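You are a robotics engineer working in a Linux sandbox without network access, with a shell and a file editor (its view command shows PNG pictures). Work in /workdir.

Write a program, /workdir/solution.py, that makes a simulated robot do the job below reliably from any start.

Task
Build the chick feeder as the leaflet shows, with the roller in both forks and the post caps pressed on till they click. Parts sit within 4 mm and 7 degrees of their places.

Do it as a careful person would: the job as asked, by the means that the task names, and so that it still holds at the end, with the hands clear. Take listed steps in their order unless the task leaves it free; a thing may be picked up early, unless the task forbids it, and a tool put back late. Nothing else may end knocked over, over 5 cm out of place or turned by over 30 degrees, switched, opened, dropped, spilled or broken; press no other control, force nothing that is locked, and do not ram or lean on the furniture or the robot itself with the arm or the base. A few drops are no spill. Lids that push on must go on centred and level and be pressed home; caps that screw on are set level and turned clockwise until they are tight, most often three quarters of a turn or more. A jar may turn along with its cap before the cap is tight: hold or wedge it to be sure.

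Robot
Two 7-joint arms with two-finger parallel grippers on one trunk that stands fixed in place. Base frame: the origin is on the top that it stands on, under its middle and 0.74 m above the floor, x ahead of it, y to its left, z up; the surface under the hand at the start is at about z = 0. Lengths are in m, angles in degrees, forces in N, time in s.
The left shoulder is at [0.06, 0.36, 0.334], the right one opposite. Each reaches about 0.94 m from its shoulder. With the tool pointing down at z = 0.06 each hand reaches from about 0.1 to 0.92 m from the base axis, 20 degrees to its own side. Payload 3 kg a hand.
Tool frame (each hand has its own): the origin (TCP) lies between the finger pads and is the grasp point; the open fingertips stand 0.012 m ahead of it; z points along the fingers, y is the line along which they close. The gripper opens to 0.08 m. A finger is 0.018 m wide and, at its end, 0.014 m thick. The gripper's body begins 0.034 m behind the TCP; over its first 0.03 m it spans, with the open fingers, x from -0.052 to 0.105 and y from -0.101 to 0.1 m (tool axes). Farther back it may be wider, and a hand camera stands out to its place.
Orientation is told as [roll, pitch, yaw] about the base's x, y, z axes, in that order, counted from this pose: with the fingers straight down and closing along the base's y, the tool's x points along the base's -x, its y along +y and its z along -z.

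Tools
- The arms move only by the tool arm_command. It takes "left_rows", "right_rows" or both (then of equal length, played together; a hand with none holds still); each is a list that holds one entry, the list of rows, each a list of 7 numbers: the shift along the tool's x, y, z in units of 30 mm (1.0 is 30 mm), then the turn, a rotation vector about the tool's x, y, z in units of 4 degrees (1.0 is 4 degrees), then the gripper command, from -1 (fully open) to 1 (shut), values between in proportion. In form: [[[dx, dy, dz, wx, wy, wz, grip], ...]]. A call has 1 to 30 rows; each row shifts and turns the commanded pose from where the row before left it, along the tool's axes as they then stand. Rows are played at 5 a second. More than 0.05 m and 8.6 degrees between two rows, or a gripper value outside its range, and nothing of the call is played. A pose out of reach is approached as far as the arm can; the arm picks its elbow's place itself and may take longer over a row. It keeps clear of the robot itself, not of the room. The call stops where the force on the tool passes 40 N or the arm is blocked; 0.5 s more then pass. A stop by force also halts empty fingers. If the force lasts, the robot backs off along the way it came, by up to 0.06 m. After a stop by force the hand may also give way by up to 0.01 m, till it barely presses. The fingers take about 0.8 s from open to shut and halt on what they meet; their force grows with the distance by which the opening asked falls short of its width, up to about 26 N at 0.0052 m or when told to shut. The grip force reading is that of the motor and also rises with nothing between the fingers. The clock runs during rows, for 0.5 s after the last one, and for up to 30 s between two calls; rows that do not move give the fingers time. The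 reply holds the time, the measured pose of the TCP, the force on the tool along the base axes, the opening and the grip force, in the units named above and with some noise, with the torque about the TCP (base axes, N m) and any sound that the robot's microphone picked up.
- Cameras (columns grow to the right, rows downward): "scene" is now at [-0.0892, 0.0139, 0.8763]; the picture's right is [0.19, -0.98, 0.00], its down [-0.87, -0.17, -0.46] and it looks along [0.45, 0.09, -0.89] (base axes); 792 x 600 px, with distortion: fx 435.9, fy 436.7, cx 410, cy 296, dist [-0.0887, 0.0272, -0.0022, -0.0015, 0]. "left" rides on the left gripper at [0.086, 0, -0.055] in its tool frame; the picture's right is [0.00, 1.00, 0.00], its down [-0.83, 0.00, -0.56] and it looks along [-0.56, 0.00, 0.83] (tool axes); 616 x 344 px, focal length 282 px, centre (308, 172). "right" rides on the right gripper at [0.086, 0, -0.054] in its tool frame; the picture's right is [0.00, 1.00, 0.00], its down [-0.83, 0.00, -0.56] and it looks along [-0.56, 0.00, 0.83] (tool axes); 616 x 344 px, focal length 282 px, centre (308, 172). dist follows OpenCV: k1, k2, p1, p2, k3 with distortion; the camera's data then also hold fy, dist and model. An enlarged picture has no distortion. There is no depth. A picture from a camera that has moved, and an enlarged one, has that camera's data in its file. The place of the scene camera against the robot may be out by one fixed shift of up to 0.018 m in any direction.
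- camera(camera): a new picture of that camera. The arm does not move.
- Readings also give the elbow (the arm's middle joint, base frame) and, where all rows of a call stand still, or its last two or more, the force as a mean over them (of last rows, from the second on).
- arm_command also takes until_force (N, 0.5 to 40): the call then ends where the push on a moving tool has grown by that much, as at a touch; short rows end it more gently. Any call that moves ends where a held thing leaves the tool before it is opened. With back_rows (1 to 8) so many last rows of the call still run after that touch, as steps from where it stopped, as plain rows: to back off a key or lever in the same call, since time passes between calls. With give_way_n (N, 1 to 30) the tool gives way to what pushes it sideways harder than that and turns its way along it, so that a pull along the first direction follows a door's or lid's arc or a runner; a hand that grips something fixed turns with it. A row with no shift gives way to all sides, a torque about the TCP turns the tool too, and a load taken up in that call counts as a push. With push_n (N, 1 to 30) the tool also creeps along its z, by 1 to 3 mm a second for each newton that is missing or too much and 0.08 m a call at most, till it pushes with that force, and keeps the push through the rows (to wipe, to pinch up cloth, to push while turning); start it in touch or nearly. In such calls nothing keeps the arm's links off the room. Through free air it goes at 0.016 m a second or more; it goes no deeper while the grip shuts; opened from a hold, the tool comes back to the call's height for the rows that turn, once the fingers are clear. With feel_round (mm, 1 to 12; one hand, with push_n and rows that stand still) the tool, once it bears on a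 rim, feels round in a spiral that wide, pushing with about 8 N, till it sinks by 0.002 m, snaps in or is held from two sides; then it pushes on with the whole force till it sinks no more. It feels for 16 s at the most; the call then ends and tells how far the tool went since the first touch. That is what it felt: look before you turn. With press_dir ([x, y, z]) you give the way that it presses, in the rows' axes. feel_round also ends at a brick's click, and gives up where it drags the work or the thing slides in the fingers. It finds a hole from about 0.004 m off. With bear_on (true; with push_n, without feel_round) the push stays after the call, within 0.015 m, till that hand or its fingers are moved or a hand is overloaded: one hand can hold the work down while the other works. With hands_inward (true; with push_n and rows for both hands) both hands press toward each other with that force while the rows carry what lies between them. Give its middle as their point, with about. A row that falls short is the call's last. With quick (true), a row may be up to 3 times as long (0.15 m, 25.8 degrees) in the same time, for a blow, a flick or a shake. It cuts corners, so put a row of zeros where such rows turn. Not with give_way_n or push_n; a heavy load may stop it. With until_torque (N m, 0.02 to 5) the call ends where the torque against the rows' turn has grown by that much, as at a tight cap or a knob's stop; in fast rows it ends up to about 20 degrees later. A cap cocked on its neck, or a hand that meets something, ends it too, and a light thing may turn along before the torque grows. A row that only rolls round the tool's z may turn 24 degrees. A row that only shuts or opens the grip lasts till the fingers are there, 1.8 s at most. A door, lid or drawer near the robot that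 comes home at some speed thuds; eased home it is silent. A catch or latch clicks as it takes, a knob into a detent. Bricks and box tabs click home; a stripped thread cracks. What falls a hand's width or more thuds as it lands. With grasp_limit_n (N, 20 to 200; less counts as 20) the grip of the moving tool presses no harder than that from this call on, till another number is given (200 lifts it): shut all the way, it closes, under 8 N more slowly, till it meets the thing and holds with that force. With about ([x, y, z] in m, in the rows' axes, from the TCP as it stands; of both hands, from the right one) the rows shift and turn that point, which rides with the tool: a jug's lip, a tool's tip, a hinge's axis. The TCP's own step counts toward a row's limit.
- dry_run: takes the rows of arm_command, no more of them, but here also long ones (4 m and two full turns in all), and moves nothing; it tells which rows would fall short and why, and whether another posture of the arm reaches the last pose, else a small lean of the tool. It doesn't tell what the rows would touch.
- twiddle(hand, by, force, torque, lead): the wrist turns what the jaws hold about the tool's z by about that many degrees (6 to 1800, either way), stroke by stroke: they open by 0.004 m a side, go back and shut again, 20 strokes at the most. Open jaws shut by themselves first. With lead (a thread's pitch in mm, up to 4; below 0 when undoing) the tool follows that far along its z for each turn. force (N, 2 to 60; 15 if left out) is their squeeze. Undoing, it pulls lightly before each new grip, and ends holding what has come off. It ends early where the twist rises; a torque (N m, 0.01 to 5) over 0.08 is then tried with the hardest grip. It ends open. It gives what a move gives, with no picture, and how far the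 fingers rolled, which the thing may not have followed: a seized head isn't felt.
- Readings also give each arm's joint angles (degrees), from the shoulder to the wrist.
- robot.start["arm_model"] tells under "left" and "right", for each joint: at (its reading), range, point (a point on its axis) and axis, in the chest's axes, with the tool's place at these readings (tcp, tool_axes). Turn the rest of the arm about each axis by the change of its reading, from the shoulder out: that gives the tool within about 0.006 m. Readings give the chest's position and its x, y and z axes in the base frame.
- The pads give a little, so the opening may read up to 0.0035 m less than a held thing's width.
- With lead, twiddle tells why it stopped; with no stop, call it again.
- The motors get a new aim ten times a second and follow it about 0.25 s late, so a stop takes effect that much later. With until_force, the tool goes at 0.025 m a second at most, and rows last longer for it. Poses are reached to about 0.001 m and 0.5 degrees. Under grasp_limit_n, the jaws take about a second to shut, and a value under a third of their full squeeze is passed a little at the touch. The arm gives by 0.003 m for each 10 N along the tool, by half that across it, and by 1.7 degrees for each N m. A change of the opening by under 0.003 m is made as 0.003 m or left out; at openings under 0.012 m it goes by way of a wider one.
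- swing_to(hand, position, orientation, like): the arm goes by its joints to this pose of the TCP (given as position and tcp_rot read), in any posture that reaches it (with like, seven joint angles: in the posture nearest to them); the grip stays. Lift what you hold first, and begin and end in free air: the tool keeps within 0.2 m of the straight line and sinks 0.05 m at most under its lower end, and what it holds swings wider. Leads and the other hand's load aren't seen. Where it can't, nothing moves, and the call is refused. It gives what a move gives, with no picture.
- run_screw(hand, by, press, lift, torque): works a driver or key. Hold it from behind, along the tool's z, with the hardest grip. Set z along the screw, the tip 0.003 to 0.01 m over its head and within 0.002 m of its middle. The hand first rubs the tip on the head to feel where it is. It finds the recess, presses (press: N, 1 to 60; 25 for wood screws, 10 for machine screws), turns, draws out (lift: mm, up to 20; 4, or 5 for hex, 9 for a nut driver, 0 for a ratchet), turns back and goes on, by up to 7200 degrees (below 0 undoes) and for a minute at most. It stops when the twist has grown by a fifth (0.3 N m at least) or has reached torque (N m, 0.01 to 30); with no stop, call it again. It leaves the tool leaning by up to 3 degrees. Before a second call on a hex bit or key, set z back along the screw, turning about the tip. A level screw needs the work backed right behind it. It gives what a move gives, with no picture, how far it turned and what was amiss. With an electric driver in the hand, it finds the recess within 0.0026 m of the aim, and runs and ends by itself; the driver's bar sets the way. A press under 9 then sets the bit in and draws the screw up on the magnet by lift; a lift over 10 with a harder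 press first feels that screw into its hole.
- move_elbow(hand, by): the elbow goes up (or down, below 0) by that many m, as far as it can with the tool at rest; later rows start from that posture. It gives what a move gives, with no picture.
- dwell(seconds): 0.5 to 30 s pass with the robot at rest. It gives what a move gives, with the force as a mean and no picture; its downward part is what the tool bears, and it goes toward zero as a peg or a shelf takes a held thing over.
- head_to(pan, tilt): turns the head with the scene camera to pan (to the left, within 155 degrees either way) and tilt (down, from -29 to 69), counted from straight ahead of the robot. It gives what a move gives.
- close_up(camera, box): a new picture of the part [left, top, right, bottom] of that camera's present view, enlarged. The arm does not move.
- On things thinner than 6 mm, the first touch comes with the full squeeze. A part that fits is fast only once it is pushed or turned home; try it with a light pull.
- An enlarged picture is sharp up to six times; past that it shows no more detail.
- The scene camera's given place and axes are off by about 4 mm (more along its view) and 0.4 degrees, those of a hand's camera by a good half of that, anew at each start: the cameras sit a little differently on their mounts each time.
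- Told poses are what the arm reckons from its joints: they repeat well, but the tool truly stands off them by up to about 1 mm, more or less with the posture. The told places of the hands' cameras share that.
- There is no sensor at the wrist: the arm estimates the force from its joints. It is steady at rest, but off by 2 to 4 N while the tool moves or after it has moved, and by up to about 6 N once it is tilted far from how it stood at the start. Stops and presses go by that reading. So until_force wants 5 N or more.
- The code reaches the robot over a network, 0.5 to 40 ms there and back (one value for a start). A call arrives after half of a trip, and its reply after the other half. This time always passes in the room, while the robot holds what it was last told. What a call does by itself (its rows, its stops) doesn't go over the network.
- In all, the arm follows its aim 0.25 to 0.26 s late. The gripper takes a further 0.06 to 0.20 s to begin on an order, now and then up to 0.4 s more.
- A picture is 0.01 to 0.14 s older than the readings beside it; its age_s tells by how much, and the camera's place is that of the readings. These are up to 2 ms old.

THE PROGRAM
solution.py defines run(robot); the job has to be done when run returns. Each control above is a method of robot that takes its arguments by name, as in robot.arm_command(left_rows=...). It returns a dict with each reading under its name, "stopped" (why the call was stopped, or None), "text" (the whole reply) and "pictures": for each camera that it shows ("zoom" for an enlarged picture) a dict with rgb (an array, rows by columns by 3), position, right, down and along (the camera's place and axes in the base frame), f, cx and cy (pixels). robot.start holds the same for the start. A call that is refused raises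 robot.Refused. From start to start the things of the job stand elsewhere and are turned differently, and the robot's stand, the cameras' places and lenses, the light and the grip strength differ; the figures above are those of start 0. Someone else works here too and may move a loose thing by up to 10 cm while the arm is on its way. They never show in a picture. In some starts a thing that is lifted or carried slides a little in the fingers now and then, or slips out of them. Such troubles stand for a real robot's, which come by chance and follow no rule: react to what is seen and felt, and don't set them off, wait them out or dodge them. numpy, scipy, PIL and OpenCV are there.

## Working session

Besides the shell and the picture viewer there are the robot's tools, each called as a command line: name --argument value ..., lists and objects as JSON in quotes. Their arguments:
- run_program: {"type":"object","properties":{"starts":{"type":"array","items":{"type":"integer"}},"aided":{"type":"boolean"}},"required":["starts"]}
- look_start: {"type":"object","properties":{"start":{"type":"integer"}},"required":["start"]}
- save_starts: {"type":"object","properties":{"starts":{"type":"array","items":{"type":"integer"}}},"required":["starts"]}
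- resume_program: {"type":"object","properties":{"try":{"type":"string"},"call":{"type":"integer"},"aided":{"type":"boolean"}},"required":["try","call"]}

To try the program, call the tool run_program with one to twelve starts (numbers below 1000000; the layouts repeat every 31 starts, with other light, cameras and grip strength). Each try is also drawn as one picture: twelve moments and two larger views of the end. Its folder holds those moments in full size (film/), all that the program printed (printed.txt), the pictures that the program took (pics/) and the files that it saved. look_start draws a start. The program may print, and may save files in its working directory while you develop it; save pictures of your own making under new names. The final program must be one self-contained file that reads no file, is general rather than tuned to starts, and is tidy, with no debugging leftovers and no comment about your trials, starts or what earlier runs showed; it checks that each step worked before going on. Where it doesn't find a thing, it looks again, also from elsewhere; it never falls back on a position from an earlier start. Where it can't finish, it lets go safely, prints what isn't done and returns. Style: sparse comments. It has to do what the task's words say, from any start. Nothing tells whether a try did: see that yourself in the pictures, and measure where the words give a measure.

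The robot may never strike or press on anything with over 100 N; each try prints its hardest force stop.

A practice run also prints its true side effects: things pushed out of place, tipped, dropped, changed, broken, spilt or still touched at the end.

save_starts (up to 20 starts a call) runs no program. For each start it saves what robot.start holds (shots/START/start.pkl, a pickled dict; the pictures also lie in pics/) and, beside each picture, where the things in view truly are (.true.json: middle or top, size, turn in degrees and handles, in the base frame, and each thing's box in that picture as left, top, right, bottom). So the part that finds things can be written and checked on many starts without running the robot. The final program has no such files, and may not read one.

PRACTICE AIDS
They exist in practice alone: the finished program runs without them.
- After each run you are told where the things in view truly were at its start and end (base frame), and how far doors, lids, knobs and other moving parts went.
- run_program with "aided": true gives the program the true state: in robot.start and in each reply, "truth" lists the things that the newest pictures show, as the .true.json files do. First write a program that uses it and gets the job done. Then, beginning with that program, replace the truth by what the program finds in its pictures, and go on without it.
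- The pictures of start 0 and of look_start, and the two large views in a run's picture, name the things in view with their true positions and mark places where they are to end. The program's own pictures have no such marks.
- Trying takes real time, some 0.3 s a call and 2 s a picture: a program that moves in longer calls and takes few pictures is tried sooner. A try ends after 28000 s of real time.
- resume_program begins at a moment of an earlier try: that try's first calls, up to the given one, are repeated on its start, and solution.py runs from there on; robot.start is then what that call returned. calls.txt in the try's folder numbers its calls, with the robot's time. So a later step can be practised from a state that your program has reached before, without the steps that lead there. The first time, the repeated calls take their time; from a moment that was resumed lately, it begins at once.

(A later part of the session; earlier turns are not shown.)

```bash
cd /workdir && cat src/d_find.py src/e_kin.py src/f_rig.py
```

```text
# ---------------------------------------------------------------- finding things by colour

def grid(x, y, z):
    return np.array(list(itertools.product(*(np.atleast_1d(e) for e in (x, y, z))))) * MM


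def across(half, count):
    return np.linspace(-half, half, count)


def tinted(hue_from, hue_to, least, most):
    """A test for a range of hues and saturations."""
    def test(rgb):
        hue, saturation, value = cv2.split(cv2.cvtColor(rgb, cv2.COLOR_RGB2HSV))
        return ((hue - hue_from) % 360 <= hue_to - hue_from) & (saturation >= least) & (saturation <= most) & (value > 12)
    return test


def green_wire(rgb):
    green = 1 - (rgb[..., ::2].max(2) + 2) / (rgb[..., 1] + 2)
    wire = green > 0.2 + np.maximum(cv2.morphologyEx(green, cv2.MORPH_OPEN, np.ones((13, 13))), -0.14)
    return cv2.dilate(cv2.erode(np.uint8(wire), np.ones((3, 3))), np.ones((5, 5)))


class Looks:
    """A thing's tint, points of it that show the tint, and how it can rest."""

    def __init__(self, tint, core, *rests):
        self.tint, self.rests = tint, rests
        self.core = core[np.argsort(np.linalg.norm(core - np.median(core, axis=0), axis=1))]


TABLE_TINT = tinted(140, 205, 0.18, 0.9)
RACK_DEPTH = Shape("racks", [box(2000, 2000, (0, 19))])
LOOKS = {
    BASE: Looks(tinted(28, 66, 0.12, 1), np.vstack([grid(across(160, 9), (-50, 0, 50), 0), grid((-179, 179), (-69, 0), -26)]),
                shift(z=BASE_HEIGHT)),
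    LEAFLET: Looks(tinted(0, 360, 0, 0.28), np.vstack([grid(0, across(203, 15), 6), grid(0, (-204, 204), (40, 80, 120))]),
                   spin(y=29)),
    TROUGH: Looks(tinted(0, 360, 0, 0.2), grid(across(114, 11), (-22, 0, 22), 40), np.eye(4)),
    DIVIDER: Looks(tinted(43, 64, 0.5, 1), grid(0, across(22, 5), (17, 30, 43, 55)), shift(z=4 * MM)),
    HOOP: Looks(green_wire, np.vstack([along(a, b, 9 * MM) for a, b, _ in HOOP.rods])[2:-2], shift(z=4 * MM)),
    POST: Looks(tinted(15, 38, 0.75, 1), grid((-10, 10), (-10, 10), (26, 50, 75, 100, 122, 142)), shift(z=3 * MM)),
    ROLLER: Looks(tinted(38, 62, 0.14, 0.85), grid(across(124, 11), (-7, 0, 7), 3), shift(z=15 * MM)),
    CAP: Looks(tinted(-20, 19, 0.55, 1), grid(across(14, 3), across(14, 3), (3, 16)), np.eye(4)),
}


def halo(shape, rest):
    """Pairs of points round a resting shape, of which one at least lies outside its outline in any picture."""
    if shape is LEAFLET:
        return np.vstack([grid(-12, across(200, 7), 0), grid((0, 25, 50), (-225, 225), 0)])[:, None]
    points = carry(rest, np.vstack([shape.corners, LOOKS[shape].core]))
    low, high = points.min(0), points.max(0)
    ring = np.array([xy for xy in itertools.product(across(1, 5), repeat=2) if np.abs(xy).max() == 1])
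    ring = (low + high)[:2] / 2 + ring * ((high - low)[:2] / 2 + np.clip(np.max(high - low) / 25, 7 * MM, 15 * MM))
    return np.array([[(x, y, z) for z in (low[2], high[2])] for x, y in ring])


def guesses(shape, view, marks, rest, allowed):
    """Poses at which the shape would cover its tint in the picture, the best first."""
    core, around = carry(rest, LOOKS[shape].core), halo(shape, rest)
    size = np.linalg.norm(np.ptp(core[:, :2], axis=0))
    step = np.clip(size / 50, 2 * MM, 6 * MM)
    spots = view.at_height(np.argwhere(marks > 0)[:, ::-1], core[0, 2])
    cells = np.unique(np.rint(spots[allowed(spots)] / step) @ (1, 1j, 0))
    spots = np.column_stack([cells.real, cells.imag, np.zeros(len(cells))]) * step
    found, marks = [], cv2.GaussianBlur(marks.astype(np.float32), (0, 0), 1.0)
    for yaw in np.arange(0, 360, np.clip(3 * step / size / DEG, 3, 10)):
        T = spin(z=yaw) @ shift(*-core[0, :2])
        points = carry(T, core)
        near = spots[view.read(marks, spots[:, None] + points[::4]).mean(1) > 0.1]
        score = view.read(marks, near[:, None] + points).mean(1)
        score -= (view.read(marks, near[:, None, None] + carry(T, around)).min(2) > 0).mean(1)
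        found += [(score[i], near[i], T @ rest) for i in np.flatnonzero(score > 0.25)]
    found.sort(key=lambda entry: -entry[0])
    spots, left = np.array([spot for _, spot, _ in found]), np.ones(len(found), bool)
    while left.any():
        _, spot, T = found[left.argmax()]
        left &= np.linalg.norm(spots - spot, axis=1) > max(0.022, size / 5)
        if allowed(carry(shift(*spot) @ T, shape.corners)).mean() > 0.7:
            yield shift(*spot) @ T


def tinge(shape, T, view, marks):
    """The share of the thing that shows its tint, of what can be seen of it."""
    seen = view.read(marks, carry(T, LOOKS[shape].core))
    return (seen > 0).sum() / max((seen != 0).sum(), 0.3 * len(seen))


def find(shape, view, allowed, others=(), most=1, rests=None):
    """Fits of the things of that shape that the picture shows where allowed, the best first."""
    marks, fits = view.marks(LOOKS[shape].tint), []
    for rest in rests or LOOKS[shape].rests[:1]:
        upright = shape in (DIVIDER, HOOP, POST) and bool(abs(rest[2, 2]) > 0.9)
        cover = list(others) + [(RACK_DEPTH, np.eye(4))] * upright
        radius = np.hypot(*np.ptp(carry(rest, shape.corners), axis=0)[:2]) / 2 / MM
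        doubt, lean = 3 + radius / 30, 3.0 if shape is HOOP and upright else 0.3
        for T in itertools.islice(guesses(shape, view, marks, rest, allowed), most + 2):
            for yaw in range(0, 180, 30) if shape is POST and upright else (0,):
                cov = spread((doubt, doubt, 1.5), (lean, lean, doubt / radius / DEG))
                fit = Fit(shape, T @ spin(z=yaw), cov, [view], cover, tries=int(30 * doubt))
                fit.tinge = tinge(shape, fit.T, view, marks)
                fits.append(fit)
    found, taken = [], [(other, T) for other, T in others if other in LOOKS]
    for fit in sorted(fits, key=lambda f: -f.support * f.tinge):
        middle = carry(fit.T, shape.middle)
        twice = any(other is shape and np.linalg.norm(carry(T, shape.middle) - middle) < 0.022 for other, T in taken)
        if fit.tinge > 0.7 and fit.support > 0.38 and not twice and Solids([(shape, fit.T)]).gap(Solids(taken)) > -6 * MM:
            found.append(fit)
            taken.append((shape, fit.T))
    return found[:most]


def colour_balance(view, base):
    """Gains that give the base's top the hue 48 and the table the hue 168."""
    points = carry(base, grid(across(160, 21), (-52, 52), 0))
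    points = points[view.shows(view.project(points)[0]) & ~Solids(view.blockers).hide(view.eye, points)]
    wood = np.median(view.read(view.rgb, points), axis=0)
    table = view.rgb[view.marks(TABLE_TINT) > 0].mean(0)
    red, blue = np.linalg.solve([wood[::2] * (0.8, 0.2), table[::2] * (-0.2, 1)], [wood[1], 0.8 * table[1]])
    return np.clip([red, 1, blue], 0.7, 1.4)


def table_top(view):
    """The least and the greatest x and y of the table."""
    painted = cv2.morphologyEx(np.uint8(view.marks(TABLE_TINT) > 0), cv2.MORPH_OPEN, np.ones((9, 9)))
    _, labels, stats, _ = cv2.connectedComponentsWithStats(painted)
    large = 1 + np.flatnonzero(stats[1:, cv2.CC_STAT_AREA] > 0.03 * stats[1:, cv2.CC_STAT_AREA].max())
    spots = view.at_height(np.argwhere(np.isin(labels, large))[::7, ::-1], 0.0)[:, :2]
    return spots.min(0), spots.max(0)


# ---------------------------------------------------------------- the arms' geometry

CAMERA = pose((0.0855, 0, -0.0545), np.array([[0, -0.8273, -0.5617], [1, 0, 0], [0, -0.5617, 0.8273]]))
PALM = Shape("palm", [box(22, 103, (-64, -33)), box(32, 103, (-108, -64)), box((-54, -20), 18, (-80, -40)),
                      box(25, 92, (-148, -108)), box(44, 44, (-200, -100))])
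BOOM = Shape("boom", [box((74, 110), 17, (-84, -48)), box((20, 80), 8, (-100, -66))])
FINGER = Shape("finger", [box(9, (0, 14), (-9, 12)), box(10, (6, 20), (-20, -9)), box(11, (10, 27), (-34, -20))])
FOOT = Shape("foot", [box((-155, 22), 97, (0, 30)), box((-150, 52), 72, (0, 100)), box((-100, 72), 45, (0, 145))])
MAST = Shape("mast", [box(50, 25, (0, 48)), box(25, 50, (0, 48)), box(39, 39, (0, 80)), box((-130, 76), 27, (75, 116))],
             rods=[(np.array([0, 0, 0.11]), np.array([-0.17, 0, 0.78]), 20 * MM)])
HEAD = Shape("head", [box((-220, -20), 90, (780, 950))])
KNUCKLE = Shape("knuckle", [box(52, 52, 52)])


def hand_at(T, width, boom=True):
    fingers = [(FINGER, T @ side @ shift(y=width / 2)) for side in (np.eye(4), HALF_TURN[0])]
    return fingers + [(PALM, T)] + [(BOOM, T)] * boom


def beads(placed):
    """Middles and radii of balls that roughly fill the shapes."""
    middles, radii = [], []
    for shape, T in placed:
        for frame, half in shape.blocks:
            counts = np.ceil(half / max(1.3 * half.min(), 12 * MM)).astype(int)
            cells = itertools.product(*((2 * np.arange(n) + 1) / n - 1 for n in counts))
            middles.append(carry(T @ frame, np.array(list(cells)) * half))
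            radii.append(np.full(counts.prod(), 0.85 * np.linalg.norm(half / counts)))
    return np.vstack(middles), np.concatenate(radii)


def rolls(axis, angles):
    """Rotations about one axis, or one axis each, by many angles."""
    return Rotation.from_rotvec(axis * np.asarray(angles)[:, None]).as_matrix()


def dot(a, b):
    return (a * b).sum(-1)


def angle_about(axis, u, v):
    return np.arctan2(dot(axis, np.cross(u, v)), dot(u, v) - dot(axis, u) * dot(axis, v))


def angles_for(axis, u, v, value):
    """The two turns of u about the axis after which u . v has that value; NaN where there are none."""
    fixed = dot(axis, u) * dot(axis, v)
    ratio = (value - fixed) / np.maximum(np.hypot(dot(axis, np.cross(u, v)), dot(u, v) - fixed), 1e-9)
    swing = np.where(np.abs(ratio) <= 1, np.arccos(np.clip(ratio, -1, 1)), np.nan)
    return angle_about(axis, u, v)[:, None] + swing[:, None] * (-1, 1)


class Arm:
    """Forward and inverse kinematics of one arm, with balls that wrap its links. Angles in degrees."""

    def __init__(self, model, chest):
        self.at = np.array(model["at"], float)
        self.low, self.high = np.array(model["range"], float).T
        self.point = carry(chest, model["point"])
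        self.axis = unit(np.array(model["axis"]) @ chest[:3, :3].T)
        self.tool = chest @ pose(model["tcp"], Rotation.from_matrix(np.array(model["tool_axes"]).T).as_matrix())
        shoulder, top, elbow, wrist = self.point[[0, 2, 3, 4]]
        back = self.axis[4] * np.sign(self.axis[4] @ (elbow - wrist))
        balls = [(0, shoulder - UP * d, 0.06) for d in (0.16, 0.09)]
        balls += [(1, shoulder + self.axis[1] * d, 0.066) for d in (-0.06, 0, 0.06)]
        balls += [(1, shoulder + (top - shoulder) * k, 0.06) for k in (0.3, 0.55, 0.8)]
        self.trunk = len(balls)
        balls += [(2, elbow + self.axis[3] * d, 0.062) for d in (-0.05, 0.05)]
        balls += [(3, wrist + back * d, 0.06) for d in (0.34, 0.27, 0.2)]
        self.wrist = len(balls)
        balls += [(4, wrist + back * d + self.axis[5] * s, 0.048) for d in (0.13, 0.06, 0) for s in (-0.06, 0.06)]
        balls += [(5, wrist, 0.055)] + [(6, carry(self.tool, (0, 0, z)), 0.052) for z in (-0.25, -0.2)]
        self.link, self.ball, self.radius = (np.array(column) for column in zip(*balls))

    def links(self, q):
        R, t, motions = np.tile(np.eye(3), (len(q), 1, 1)), np.zeros((len(q), 3)), []
        for point, axis, angle in zip(self.point, self.axis, ((q - self.at) * DEG).T):
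            step = rolls(axis, angle)
            t = t + (R @ (point - step @ point)[..., None])[..., 0]
            R = R @ step
            motions.append((R, t))
        return np.stack([R for R, _ in motions], 1), np.stack([t for _, t in motions], 1)

    def place(self, q):
        """The tool's poses and the middles of the balls at these postures."""
        R, t = self.links(q)
        tools = np.tile(np.eye(4), (len(q), 1, 1))
        tools[:, :3, :3], tools[:, :3, 3] = R[:, 6], t[:, 6]
        return tools @ self.tool, (R[:, self.link] @ self.ball[..., None])[..., 0] + t[:, self.link]

    def postures(self, T, last=None):
        """Joint angles that put the tool at T: all of them, for each given angle of the last joint."""
        a, (shoulder, elbow, wrist, flange) = self.axis, self.point[[0, 3, 4, 6]]
        last = np.arange(self.low[6] + 2, self.high[6], 3.0) if last is None else last
        moved = T @ inverse(self.tool)
        undo = rolls(a[6], (self.at[6] - last) * DEG)
        s = {"q7": (last - self.at[6]) * DEG, "hand": moved[:3, :3] @ undo,
             "reach": carry(moved, undo @ (wrist - flange) + flange) - shoulder}

        def branch(name, angles):
            rows, columns = np.nonzero(np.isfinite(angles))
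            s.update({key: value[rows] for key, value in s.items()})
            s[name] = angles[rows, columns]
            return len(rows)

        fore, upper = wrist - elbow, shoulder - elbow
        value = (fore @ fore + upper @ upper - dot(s["reach"], s["reach"])) / 2
        if not branch("q4", angles_for(a[3], np.tile(fore, (len(last), 1)), upper, value)):
            return np.zeros((0, 7))
        s["bend"] = rolls(a[3], s["q4"])
        bent, way = unit(s["bend"] @ fore - upper), unit(s["reach"])
        hinge = unit(np.cross(bent, way))
        s["aim"] = rolls(hinge, angle_about(hinge, bent, way))
        if not branch("swivel", angles_for(way, s["aim"] @ s["bend"] @ a[4], s["hand"] @ a[5], a[4] @ a[5])):
            return np.zeros((0, 7))
        s["arm"] = rolls(unit(s["reach"]), s["swivel"]) @ s["aim"]
        lean = np.clip(s["arm"] @ a[2] @ a[0], -0.999999, 0.999999)
        if not branch("q2", angles_for(a[1], np.tile(a[2], (len(lean), 1)), a[0], lean)):
            return np.zeros((0, 7))
        second = rolls(a[1], s["q2"])
        q1 = angle_about(a[0], second @ a[2], s["arm"] @ a[2])
        q3 = angle_about(a[2], a[1], (rolls(a[0], q1) @ second).transpose(0, 2, 1) @ s["arm"] @ a[1])
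        rest = (s["arm"] @ s["bend"]).transpose(0, 2, 1) @ s["hand"]
        q5 = angle_about(a[4], a[5], rest @ a[5])
        q6 = angle_about(a[5], a[4], rolls(a[4], -q5) @ rest @ a[4])
        q = np.column_stack([q1, s["q2"], q3, s["q4"], q5, q6, s["q7"]]) / DEG + self.at
        q = (q - self.low) % 360 + self.low
        return q[self.slack(q).min(1) > 1.5]

    def slack(self, q):
        return np.minimum(q - self.low, self.high - q)

    def strain(self, q):
        """Low for postures well inside the joints' ranges, with the elbow up and the wrist plain."""
        tight = np.maximum(0, 1 - self.slack(q) / (35, 25, 35, 15, 35, 25, 30))
        return 4 * (tight ** 2).sum(1) + (q[:, 2] / 90) ** 2 + (q[:, 4] / 120) ** 2 + (q[:, 0] / 170) ** 2

    def follow(self, q, T):
        """The posture at T that the arm would slip into from q nearby, or None."""
        options = self.postures(T, q[6] + np.arange(-24.0, 25.0))
        if not len(options):
            return None
        change = np.abs(options - q)
        best = np.argmin(((change / 25) ** 2).sum(1) + self.strain(options))
        return options[best] if change[best].max() < 40 else None


# ---------------------------------------------------------------- the robot

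OPEN = 0.08
FINEST = np.array([MM] * 3 + [0.5 * DEG] * 3)


class Dropped(Trouble):
    """The part has left the fingers."""


def numbers(array):
    return np.asarray(array, float).tolist()


def raised(T, height, way=UP):
    return shift(*(way * height)) @ T


class Hand:
    """One arm. T is where its tool is, aim where it was told to be, hold the part's pose in the tool's frame."""

    def __init__(self, name, arm):
        self.name, self.arm = name, arm
        self.grip = -1.0
        self.part = self.hold = self.held_width = None
        high = pose((0.45, arm.point[0, 1], 0.6)) @ POINTING_DOWN
        options = arm.postures(high)
        self.park = high, options[arm.strain(options).argmin()]

    def read(self, reply):
        def value(key):
            return np.array(reply[f"{self.name}_{key}"], float)

        self.T = pose(value("position")) @ spin(*value("tcp_rot")) @ POINTING_DOWN
        self.q, self.force = value("joint angles"), value("wrist_force")
        self.width = float(value("gripper_width"))

    def load(self):
        return [(self.part.shape, self.hold)] if self.part else []

    def body(self):
        """Middles and radii of balls round the whole arm, its hand and what it holds."""
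        middles, radii = beads(hand_at(np.eye(4), self.width) + self.load())
        return np.vstack([self.arm.place(self.q[None])[1][0], carry(self.T, middles)]), np.r_[self.arm.radius, radii]


class Rig:
    """Moves the hands and takes pictures."""

    def __init__(self, robot):
        self.robot, self.mounts, self.balance, self.heard = robot, Mounts(), {}, ""
        start = robot.start
        chest = pose(start["chest position"], np.array(start["chest axes"]).T)
        self.hands = [Hand(name, Arm(start["arm_model"][name], chest)) for name in HANDS]
        self.trunk = [(MAST, np.eye(4))] + [(FOOT, shift(*hand.arm.point[0, :2])) for hand in self.hands]
        self.note(start)
        for hand in self.hands:
            hand.aim = hand.T

    def note(self, reply):
        for hand in self.hands:
            hand.read(reply)
        self.heard += str(reply.get("heard") or "")
        return reply

    def other(self, hand):
        return self.hands[hand is self.hands[0]]

    def moved(self, hand, reply, aim):
        self.note(reply)
        hand.aim = hand.T if aim is None or reply["stopped"] else aim
        if hand.part and hand.width < hand.held_width - min(hand.held_width / 2, 6 * MM):
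            raise Dropped(f"the {hand.part.shape.name} slipped out of the fingers")
        return reply["stopped"]

    def glide(self, hand, target, step=0.025, **options):
        """A straight move. Tells why it was stopped, if it was."""
        distance, angle = apart(hand.aim, target)
        count = int(np.clip(np.ceil(max(distance / step, angle / min(7.0, 300 * step))), 1, 30))
        rows, T, delta = [], hand.aim, offset(hand.aim, target) / count
        for _ in range(count):
            local = delta.reshape(2, 3) @ T[:3, :3]
            rows.append(numbers([*local[0] / 0.03, *local[1] / (4 * DEG), hand.grip]))
            T = nudged(T, delta)
        reply = self.robot.arm_command(**{f"{hand.name}_rows": [rows]}, **options)
        return self.moved(hand, reply, target)

    def go(self, hand, target, **options):
        """A straight move through free air, which has to arrive."""
        for _ in range(2):
            stopped = self.glide(hand, target, **options)
            distance, angle = apart(hand.T, target)
            if distance < 2 * MM and angle < 1.5:
                return
            hand.aim = hand.T
            if stopped:
                break
        raise Trouble(f"the {hand.name} hand fell short by {distance / MM:.0f} mm ({stopped or 'out of reach'})")

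    def trim(self, hand, target, point=(0, 0, 0)):
        """Brings a point of the tool as near to its place at the target as the arm's finest steps allow."""
        for _ in range(3):
            delta = np.rint(offset(hand.T, target) / FINEST * 0.9) * FINEST
            delta[:3] = 0
            delta[:3] = np.rint((carry(target, point) - carry(nudged(hand.T, delta), point)) / MM * 0.95) * MM
            if not delta.any() or self.glide(hand, nudged(hand.aim, delta), step=0.01):
                return

    def feel(self, hand, **options):
        """Presses straight down from where the tool is."""
        down = numbers(-UP @ hand.T[:3, :3])
        rows = [[0.0] * 6 + [hand.grip]] * 5
        return self.moved(hand, self.robot.arm_command(**{f"{hand.name}_rows": [rows]}, press_dir=down, **options), None)

    def jaws(self, hand, width):
        grip = float(np.clip(1 - 2 * width / OPEN, -1, 1))
        if grip != hand.grip:
            hand.grip = grip
            self.note(self.robot.arm_command(**{f"{hand.name}_rows": [[[0.0] * 6 + [grip]] * 2]}))

    def swing(self, hand, T, q):
        angles = Rotation.from_matrix((T @ inverse(POINTING_DOWN))[:3, :3]).as_euler("xyz", degrees=True)
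        try:
            reply = self.robot.swing_to(hand=hand.name, position=numbers(T[:3, 3]), orientation=numbers(angles),
                                        like=numbers(q))
        except self.robot.Refused as refusal:
            raise Trouble(f"the {hand.name} arm cannot swing there: {refusal}")
        if self.moved(hand, reply, T):
            raise Trouble(f"the {hand.name} arm was stopped on its way")

    def view(self, picture, camera):
        blockers = list(self.trunk)
        for hand in self.hands:
            blockers += hand_at(hand.T, hand.width, boom=camera != hand.name)
            if camera != hand.name:
                blockers += [(KNUCKLE, shift(*ball)) for ball in hand.arm.place(hand.q[None])[1][0]]
        return View(picture, camera, self.mounts.mend[camera], blockers, self.balance.get(camera, 1.0))

    def look(self, camera):
        return self.view(self.robot.camera(camera=camera)["pictures"][camera], camera)

    def zoom(self, frame):
        return self.view(self.robot.close_up(camera="scene", box=[int(e) for e in frame])["pictures"]["zoom"], "scene")

    def overview(self):
        """The whole table from the head, put together from enlarged pictures."""
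        self.head = self.look("scene")
        view = copy.copy(self.head)
        width, height = view.size * 0.4
        far, near = np.clip(view.project([(0.72, 0, 0), (-0.05, 0, 0)])[0][:, 1], 0, view.size[1])
        frames = [(left, top, left + width, top + height)
                  for top in (far, near - height) for left in np.linspace(0, view.size[0] - width, 3)]
        view.sharpen([self.zoom(frame) for frame in frames], 2.5)
        return view

    def close_up(self, points):
        """An enlarged picture of these points from the head."""
        camera = self.head
        pixels = camera.project(points)[0]
        half = np.maximum(np.ptp(pixels, axis=0) / 2 + 12, camera.size / 12)
        half = min((half / camera.size).max(), 0.5) * camera.size
        middle = np.clip((pixels.min(0) + pixels.max(0)) / 2, half, camera.size - half)
        return self.zoom([*(middle - half), *(middle + half)])
```

```bash
cd /workdir && cat src/g_plan.py
```

```text
# ---------------------------------------------------------------- the room and the ways through it

JIG = Shape("jig", [box(186, 76, (-38, -25))])
STAND = Shape("stand", [box((0, 195), 210, (0, 4))])
RACKS = {HOOP: Shape("rack", [box(18, 55, (0, 20))]), DIVIDER: Shape("rack", [box(21, 34, (0, 17))]),
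         POST: Shape("rack", [box(28, 28, (0, 26))]),
         ROLLER: Shape("cradle", [box((76 * s, 94 * s), 23, (0, 20)) for s in (-1, 1)])}


class Part:
    def __init__(self, shape, T):
        self.shape, self.T = shape, T
        self.built = self.held = False
        self.failures = 0

    @property
    def middle(self):
        return carry(self.T, self.shape.middle)


class Room:
    """What stands where."""

    def __init__(self, trunk, low, high):
        self.low, self.high = low, high
        (_, right), (far, left) = low / MM, high / MM
        beyond = [box((far + 50, far + 400), 2000, 1500), box(2000, (right - 400, right - 60), 1500),
                  box(2000, (left + 150, left + 900), (0, 290))]
        self.bounds = trunk + [(HEAD, np.eye(4)), (Shape("walls", beyond), np.eye(4))]
        self.fixed, self.parts, self.base = [], [], None

    def on_table(self, points):
        return ((points[:, :2] > self.low) & (points[:, :2] < self.high)).all(1)

    def things(self, *without):
        parts = [(p.shape, p.T) for p in self.parts if not p.held and p not in without]
        return self.fixed + [(BASE, self.base), (JIG, self.base)] + parts

    def solids(self, *without):
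        return Solids(self.bounds + self.things(*without))

    def loose(self, shape):
        return [p for p in self.parts if p.shape is shape and not p.built and not p.held]


class Grasp:
    """A way to take a part: T is the tool's pose in the part's frame before the jaws shut, shut the pose after.

    A grasp that is askew or aside lets the jaws turn or push the part into line.
    """

    def __init__(self, point, heading, width, cost, tilt=0, along=0, aside=0, askew=0):
        self.width = width * MM
        self.cost = cost + (tilt / 14) ** 2 + abs(aside) / 5 + (askew / 18) ** 2
        self.fine = abs(tilt) <= 30 and self.cost < 7
        rise = 12 * np.cos(tilt * DEG) + 9 * abs(np.sin(tilt * DEG)) - 12
        centre, lean = shift(*np.array(point) * MM + UP * rise * MM) @ spin(z=heading), spin(y=tilt) @ POINTING_DOWN
        self.shut = centre @ shift(x=along * MM) @ lean
        self.T = centre @ spin(z=askew) @ shift(along * MM, aside * MM) @ lean
        across_jaws = width * (np.cos(askew * DEG) + abs(np.sin(askew * DEG)))
        self.opening = min((across_jaws + 18 + 2 * abs(aside)) * MM, OPEN)


def grasps(point, heading, width, cost=0.0, tilts=(15, 30, 45), alongs=(), asides=(), askews=(), lean=15):
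    def both(values):
        return [0] + [s * v for v in values for s in (-1, 1)]

    return [Grasp(point, heading + side, width, cost + abs(along) / lean, tilt, along, aside, askew)
            for side, tilt, along, aside, askew in itertools.product((0, 180), *map(both, (tilts, alongs, asides, askews)))]


GRASPS = {
    TROUGH: grasps((0, 0, 26), 0, 56, alongs=(35, 70, 100)),
    DIVIDER: grasps((0, 0, 52), 0, 50) + grasps((0, 0, 52), 90, 5, 0.5, asides=(20,)),
    HOOP: grasps((0, 0, 92.5), 90, 5, tilts=(15, 30)),
    POST: grasps((0, 0, 133), 0, 26, tilts=(15, 30)) + grasps((0, 0, 133), 90, 26, 0.5, tilts=(15, 30)),
    ROLLER: grasps((0, 0, 3), 0, 26, alongs=(30, 60, 90, 120), asides=(20,)),
    CAP: [grasp for heading in (0, 90) for grasp in grasps(
        (0, 0, 15), heading, 34, tilts=(15, 30, 45, 60), alongs=(13,), asides=(12,), askews=(20, 38), lean=2)],
}
HOVER = 0.085
Plan = namedtuple("Plan", "cost part hand grasp seat")


class Planner:
    """Chooses postures and ways that keep an arm, its hand and its load clear of everything."""

    def __init__(self, rig, room):
        self.rig, self.room = rig, room

    def hand_gap(self, T, width, solids):
        """How far the hand is from coming too near to anything; below zero it is."""
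        fingers, body = hand_at(T, width)[:2], hand_at(T, width)[2:]
        lowest = min(carry(P, shape.corners)[:, 2].min() for shape, P in fingers + body)
        if lowest < 1.5 * MM or Solids(fingers).gap(solids) < 0.8 * MM:
            return -1.0
        return Solids(body).gap(solids) - 5 * MM

    def arm_gap(self, hand, q, solids, other, tool=None):
        """The least distance from the arm to anything at each posture; with tool, also from these balls on it."""
        arm = hand.arm
        tools, balls = arm.place(q)
        own, own_radii = beads(hand_at(np.eye(4), OPEN / 2)) if tool is None else tool
        own = own @ tools[:, :3, :3].transpose(0, 2, 1) + tools[:, None, :3, 3]
        moving = np.concatenate([balls[:, arm.trunk:], own], 1)
        radii = np.r_[arm.radius[arm.trunk:], own_radii]
        count = len(radii) if tool else len(arm.radius) - arm.trunk
        room = solids.distance(moving[:, :count].reshape(-1, 3)).reshape(len(q), -1)
        gap = (np.minimum(room, moving[:, :count, 2]) - radii[:count]).min(1)
        fore = arm.wrist - arm.trunk
        between = np.linalg.norm(moving[:, fore:, None] - balls[:, None, :arm.trunk], axis=3)
        gap = np.minimum(gap, (between - radii[fore:, None] - arm.radius[:arm.trunk]).min((1, 2)) - 0.03)
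        between = cdist(moving.reshape(-1, 3), other[0]) - other[1]
        return np.minimum(gap, (between.min(1).reshape(len(q), -1) - radii).min(1) - 0.03)

    def parked_body(self, hand):
        idle = copy.copy(hand)
        (idle.T, idle.q), idle.part = hand.park, None
        return idle.body()

    def reach(self, hand, poses, width, solids, other):
        """The cost and the first posture of going through the poses, or None where that cannot be done."""
        gaps = []
        for T in poses[::-1]:
            gaps.append(self.hand_gap(T, width, solids))
            if gaps[-1] < 0:
                return None
        options = hand.arm.postures(poses[-1])
        if not len(options):
            return None
        options = options[np.argsort(hand.arm.strain(options))[:40]]
        room = self.arm_gap(hand, options, solids, other)
        costs = np.where(room > 0.005, hand.arm.strain(options) + 20 * np.maximum(0, 0.05 - room), np.inf)
        q, cost = options[costs.argmin()], costs.min()
        for T in poses[-2::-1]:
            q = hand.arm.follow(q, T) if cost < 9 else None
            if q is None or self.arm_gap(hand, q[None], solids, other)[0] < 0.005:
                return None
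            cost = max(cost, hand.arm.strain(q[None])[0])
        return (cost + 80 * max(0, 0.015 - min(gaps)), q) if cost < 9 else None

    def approach(self, hand, T, width, solids, other, height=HOVER):
        """The cost, the direction and the first posture of the best way in to T, or None."""
        leaning = T[2, 2] > -0.99 and height == HOVER
        for way in [UP] + [-T[:3, 2], unit(-T[:3, 2] * (2, 2, 1))] * bool(leaning):
            found = self.reach(hand, [raised(T, h, way) for h in np.linspace(height, 0, 4)], width, solids, other)
            if found:
                return found[0], way, found[1]
        return None

    def plan(self, part, seats, height, fine=True, banned=()):
        """The best hand, grasp, way in, posture and seat for taking the part to one of the seats, or None."""
        around, there = self.room.solids(), self.room.solids(part)
        others = {hand: self.parked_body(self.rig.other(hand)) for hand in self.rig.hands}
        best, known = None, {}
        for grasp, hand in itertools.product(sorted(GRASPS[part.shape], key=lambda g: g.cost), self.rig.hands):
            if best and grasp.cost + 0.4 > best.cost:
                break
            if (hand, grasp) in banned or (fine and not grasp.fine):
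                continue
            pick = self.approach(hand, part.T @ grasp.T, grasp.opening, around, others[hand])
            for seat in seats if pick else ():
                T = seat @ grasp.shut
                key = (hand, grasp.width, *np.round(T, 3).ravel())
                if key not in known:
                    known[key] = self.approach(hand, T, grasp.width + 12 * MM, there, others[hand], height)
                if known[key]:
                    travel = np.abs(np.r_[known[key][2] - pick[2], pick[2] - hand.q]).sum() / 1500
                    cost = grasp.cost + pick[0] + known[key][0] + travel
                    if not best or cost < best.cost:
                        best = Plan(cost, part, hand, grasp, seat)
        return best

    def free_spots(self, part, seats, height, count=3):
        """Poses on the open table from which the part can well be taken to its seats."""
        solids, was = self.room.solids(part), part.T
        spots = grid(np.arange(150, 720, 40), np.arange(-640, 641, 40), 0)
        spots = spots[self.room.on_table(spots + (0.1, 0.1, 0)) & self.room.on_table(spots - (0.1, 0.1, 0))]
        heading = np.arctan2(was[1, 0], was[0, 0]) / DEG
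        options = []
        for turned in range(0, 180 if part.shape is not CAP else 90, 30):
            rest = spin(z=heading + turned) @ LOOKS[part.shape].rests[0]
            points = carry(raised(rest, 0.02), LOOKS[part.shape].core[::3])
            room = solids.distance((spots[:, None] + points).reshape(-1, 3)).reshape(len(spots), -1).min(1)
            costs = np.linalg.norm(spots - part.middle, axis=1) + 8 * np.maximum(0, 0.09 - room)
            options += [(costs[i], shift(*spots[i]) @ rest) for i in np.flatnonzero(room > 0.04)]
        tried, found = [], []
        for _, T in sorted(options, key=lambda o: o[0]):
            if len(found) < count and len(tried) < 25 and all(apart(T, other)[0] > 0.07 for other in tried):
                tried.append(T)
                part.T = T
                plan = self.plan(part, seats, height)
                found += [T] * bool(plan and plan.cost < 2.5)
        part.T = was
        return [T @ twin for T in found for twin in part.shape.twins if twin[2, 2] > 0]

    def vantage(self, hands, point, distance, headings):
        """A hand, pose and posture from which its camera sees the point, or None. Earlier headings are preferred."""
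        solids, options = self.room.solids(), []
        for hand in hands:
            other = self.rig.other(hand).body()
            for (rank, heading), tilt in itertools.product(enumerate(headings), (0, 15, -15)):
                T = shift(*point) @ spin(z=heading) @ spin(y=tilt) @ POINTING_DOWN
                T = T @ shift(*-carry(CAMERA, (0, 0, distance)))
                if solids.hide(carry(T, CAMERA[:3, 3]), point[None] + UP * 0.03)[0]:
                    continue
                found = self.hand_gap(T, OPEN, solids) > 0.025 and self.reach(hand, [T], OPEN, solids, other)
                if found:
                    travel = np.abs(found[1] - hand.q).sum() / 500
                    options.append((found[0] + travel + abs(tilt) / 30 + 4 * rank / len(headings), hand, T, found[1]))
        return min(options, key=lambda o: o[0])[1:] if options else None

    def route(self, hand, goal):
        """Postures that lead to the goal posture by swings that touch nothing, or None."""
        arm, solids, other = hand.arm, self.room.solids(), self.rig.other(hand).body()
        tool = beads(hand_at(np.eye(4), hand.width) + hand.load())
        ends = self.arm_gap(hand, np.array([hand.q, goal]), solids, other, tool)
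        lean = max(25, 10 + np.arccos(-arm.place(np.array([hand.q, goal]))[0][:, 2, 2]).max() / DEG)

        def clear(a, b):
            path = np.linspace(a, b, int(np.abs(b - a).max() / 2.5) + 4)
            tools = arm.place(path)[0]
            need = np.full(len(path), 0.03)
            for end, gap in zip(arm.place(np.array([hand.q, goal]))[0], ends):
                need = np.minimum(need, gap - 2 * MM + 0.1 * np.linalg.norm(tools[:, :3, 3] - end[:3, 3], axis=1))
            level = not hand.part or (-tools[:, 2, 2]).min() > np.cos(lean * DEG)
            return level and (self.arm_gap(hand, path, solids, other, tool) > need).all()

        def above(q):
            ladder, T = [q], arm.place(q[None])[0][0]
            while len(ladder) < 7 and T[2, 3] < 0.5:
                T = raised(T, 0.06)
                q = arm.follow(q, T)
                if q is None or not clear(ladder[0], q):
                    break
                ladder.append(q)
            return ladder

        if clear(hand.q, goal):
            return [goal]
        up, down = above(hand.q), above(goal)
        pairs = sorted(itertools.product(range(len(up)), range(len(down))), key=lambda p: (sum(p), max(p)))
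        for i, j in pairs[1:]:
            if clear(up[i], down[j]):
                return [up[i]] * (i > 0) + [down[j]] * (j > 0) + [goal]
        noise = np.random.default_rng(0)
        for _ in range(150):
            i, j = noise.integers(len(up)), noise.integers(len(down))
            T = arm.place((up[i] + down[j])[None] / 2)[0][0] @ spin(z=noise.normal(0, 30))
            T[:3, 3] = (*noise.normal(T[:2, 3] + (0.08, 0), 0.1), noise.uniform(0.25, 0.6))
            options = arm.postures(T)
            if len(options):
                via = options[(arm.strain(options) + (((options - (up[i] + down[j]) / 2) / 60) ** 2).sum(1)).argmin()]
                if clear(up[i], via) and clear(via, down[j]):
                    return [up[i]] * bool(i) + [via] + [down[j]] * bool(j) + [goal]
        return None
```

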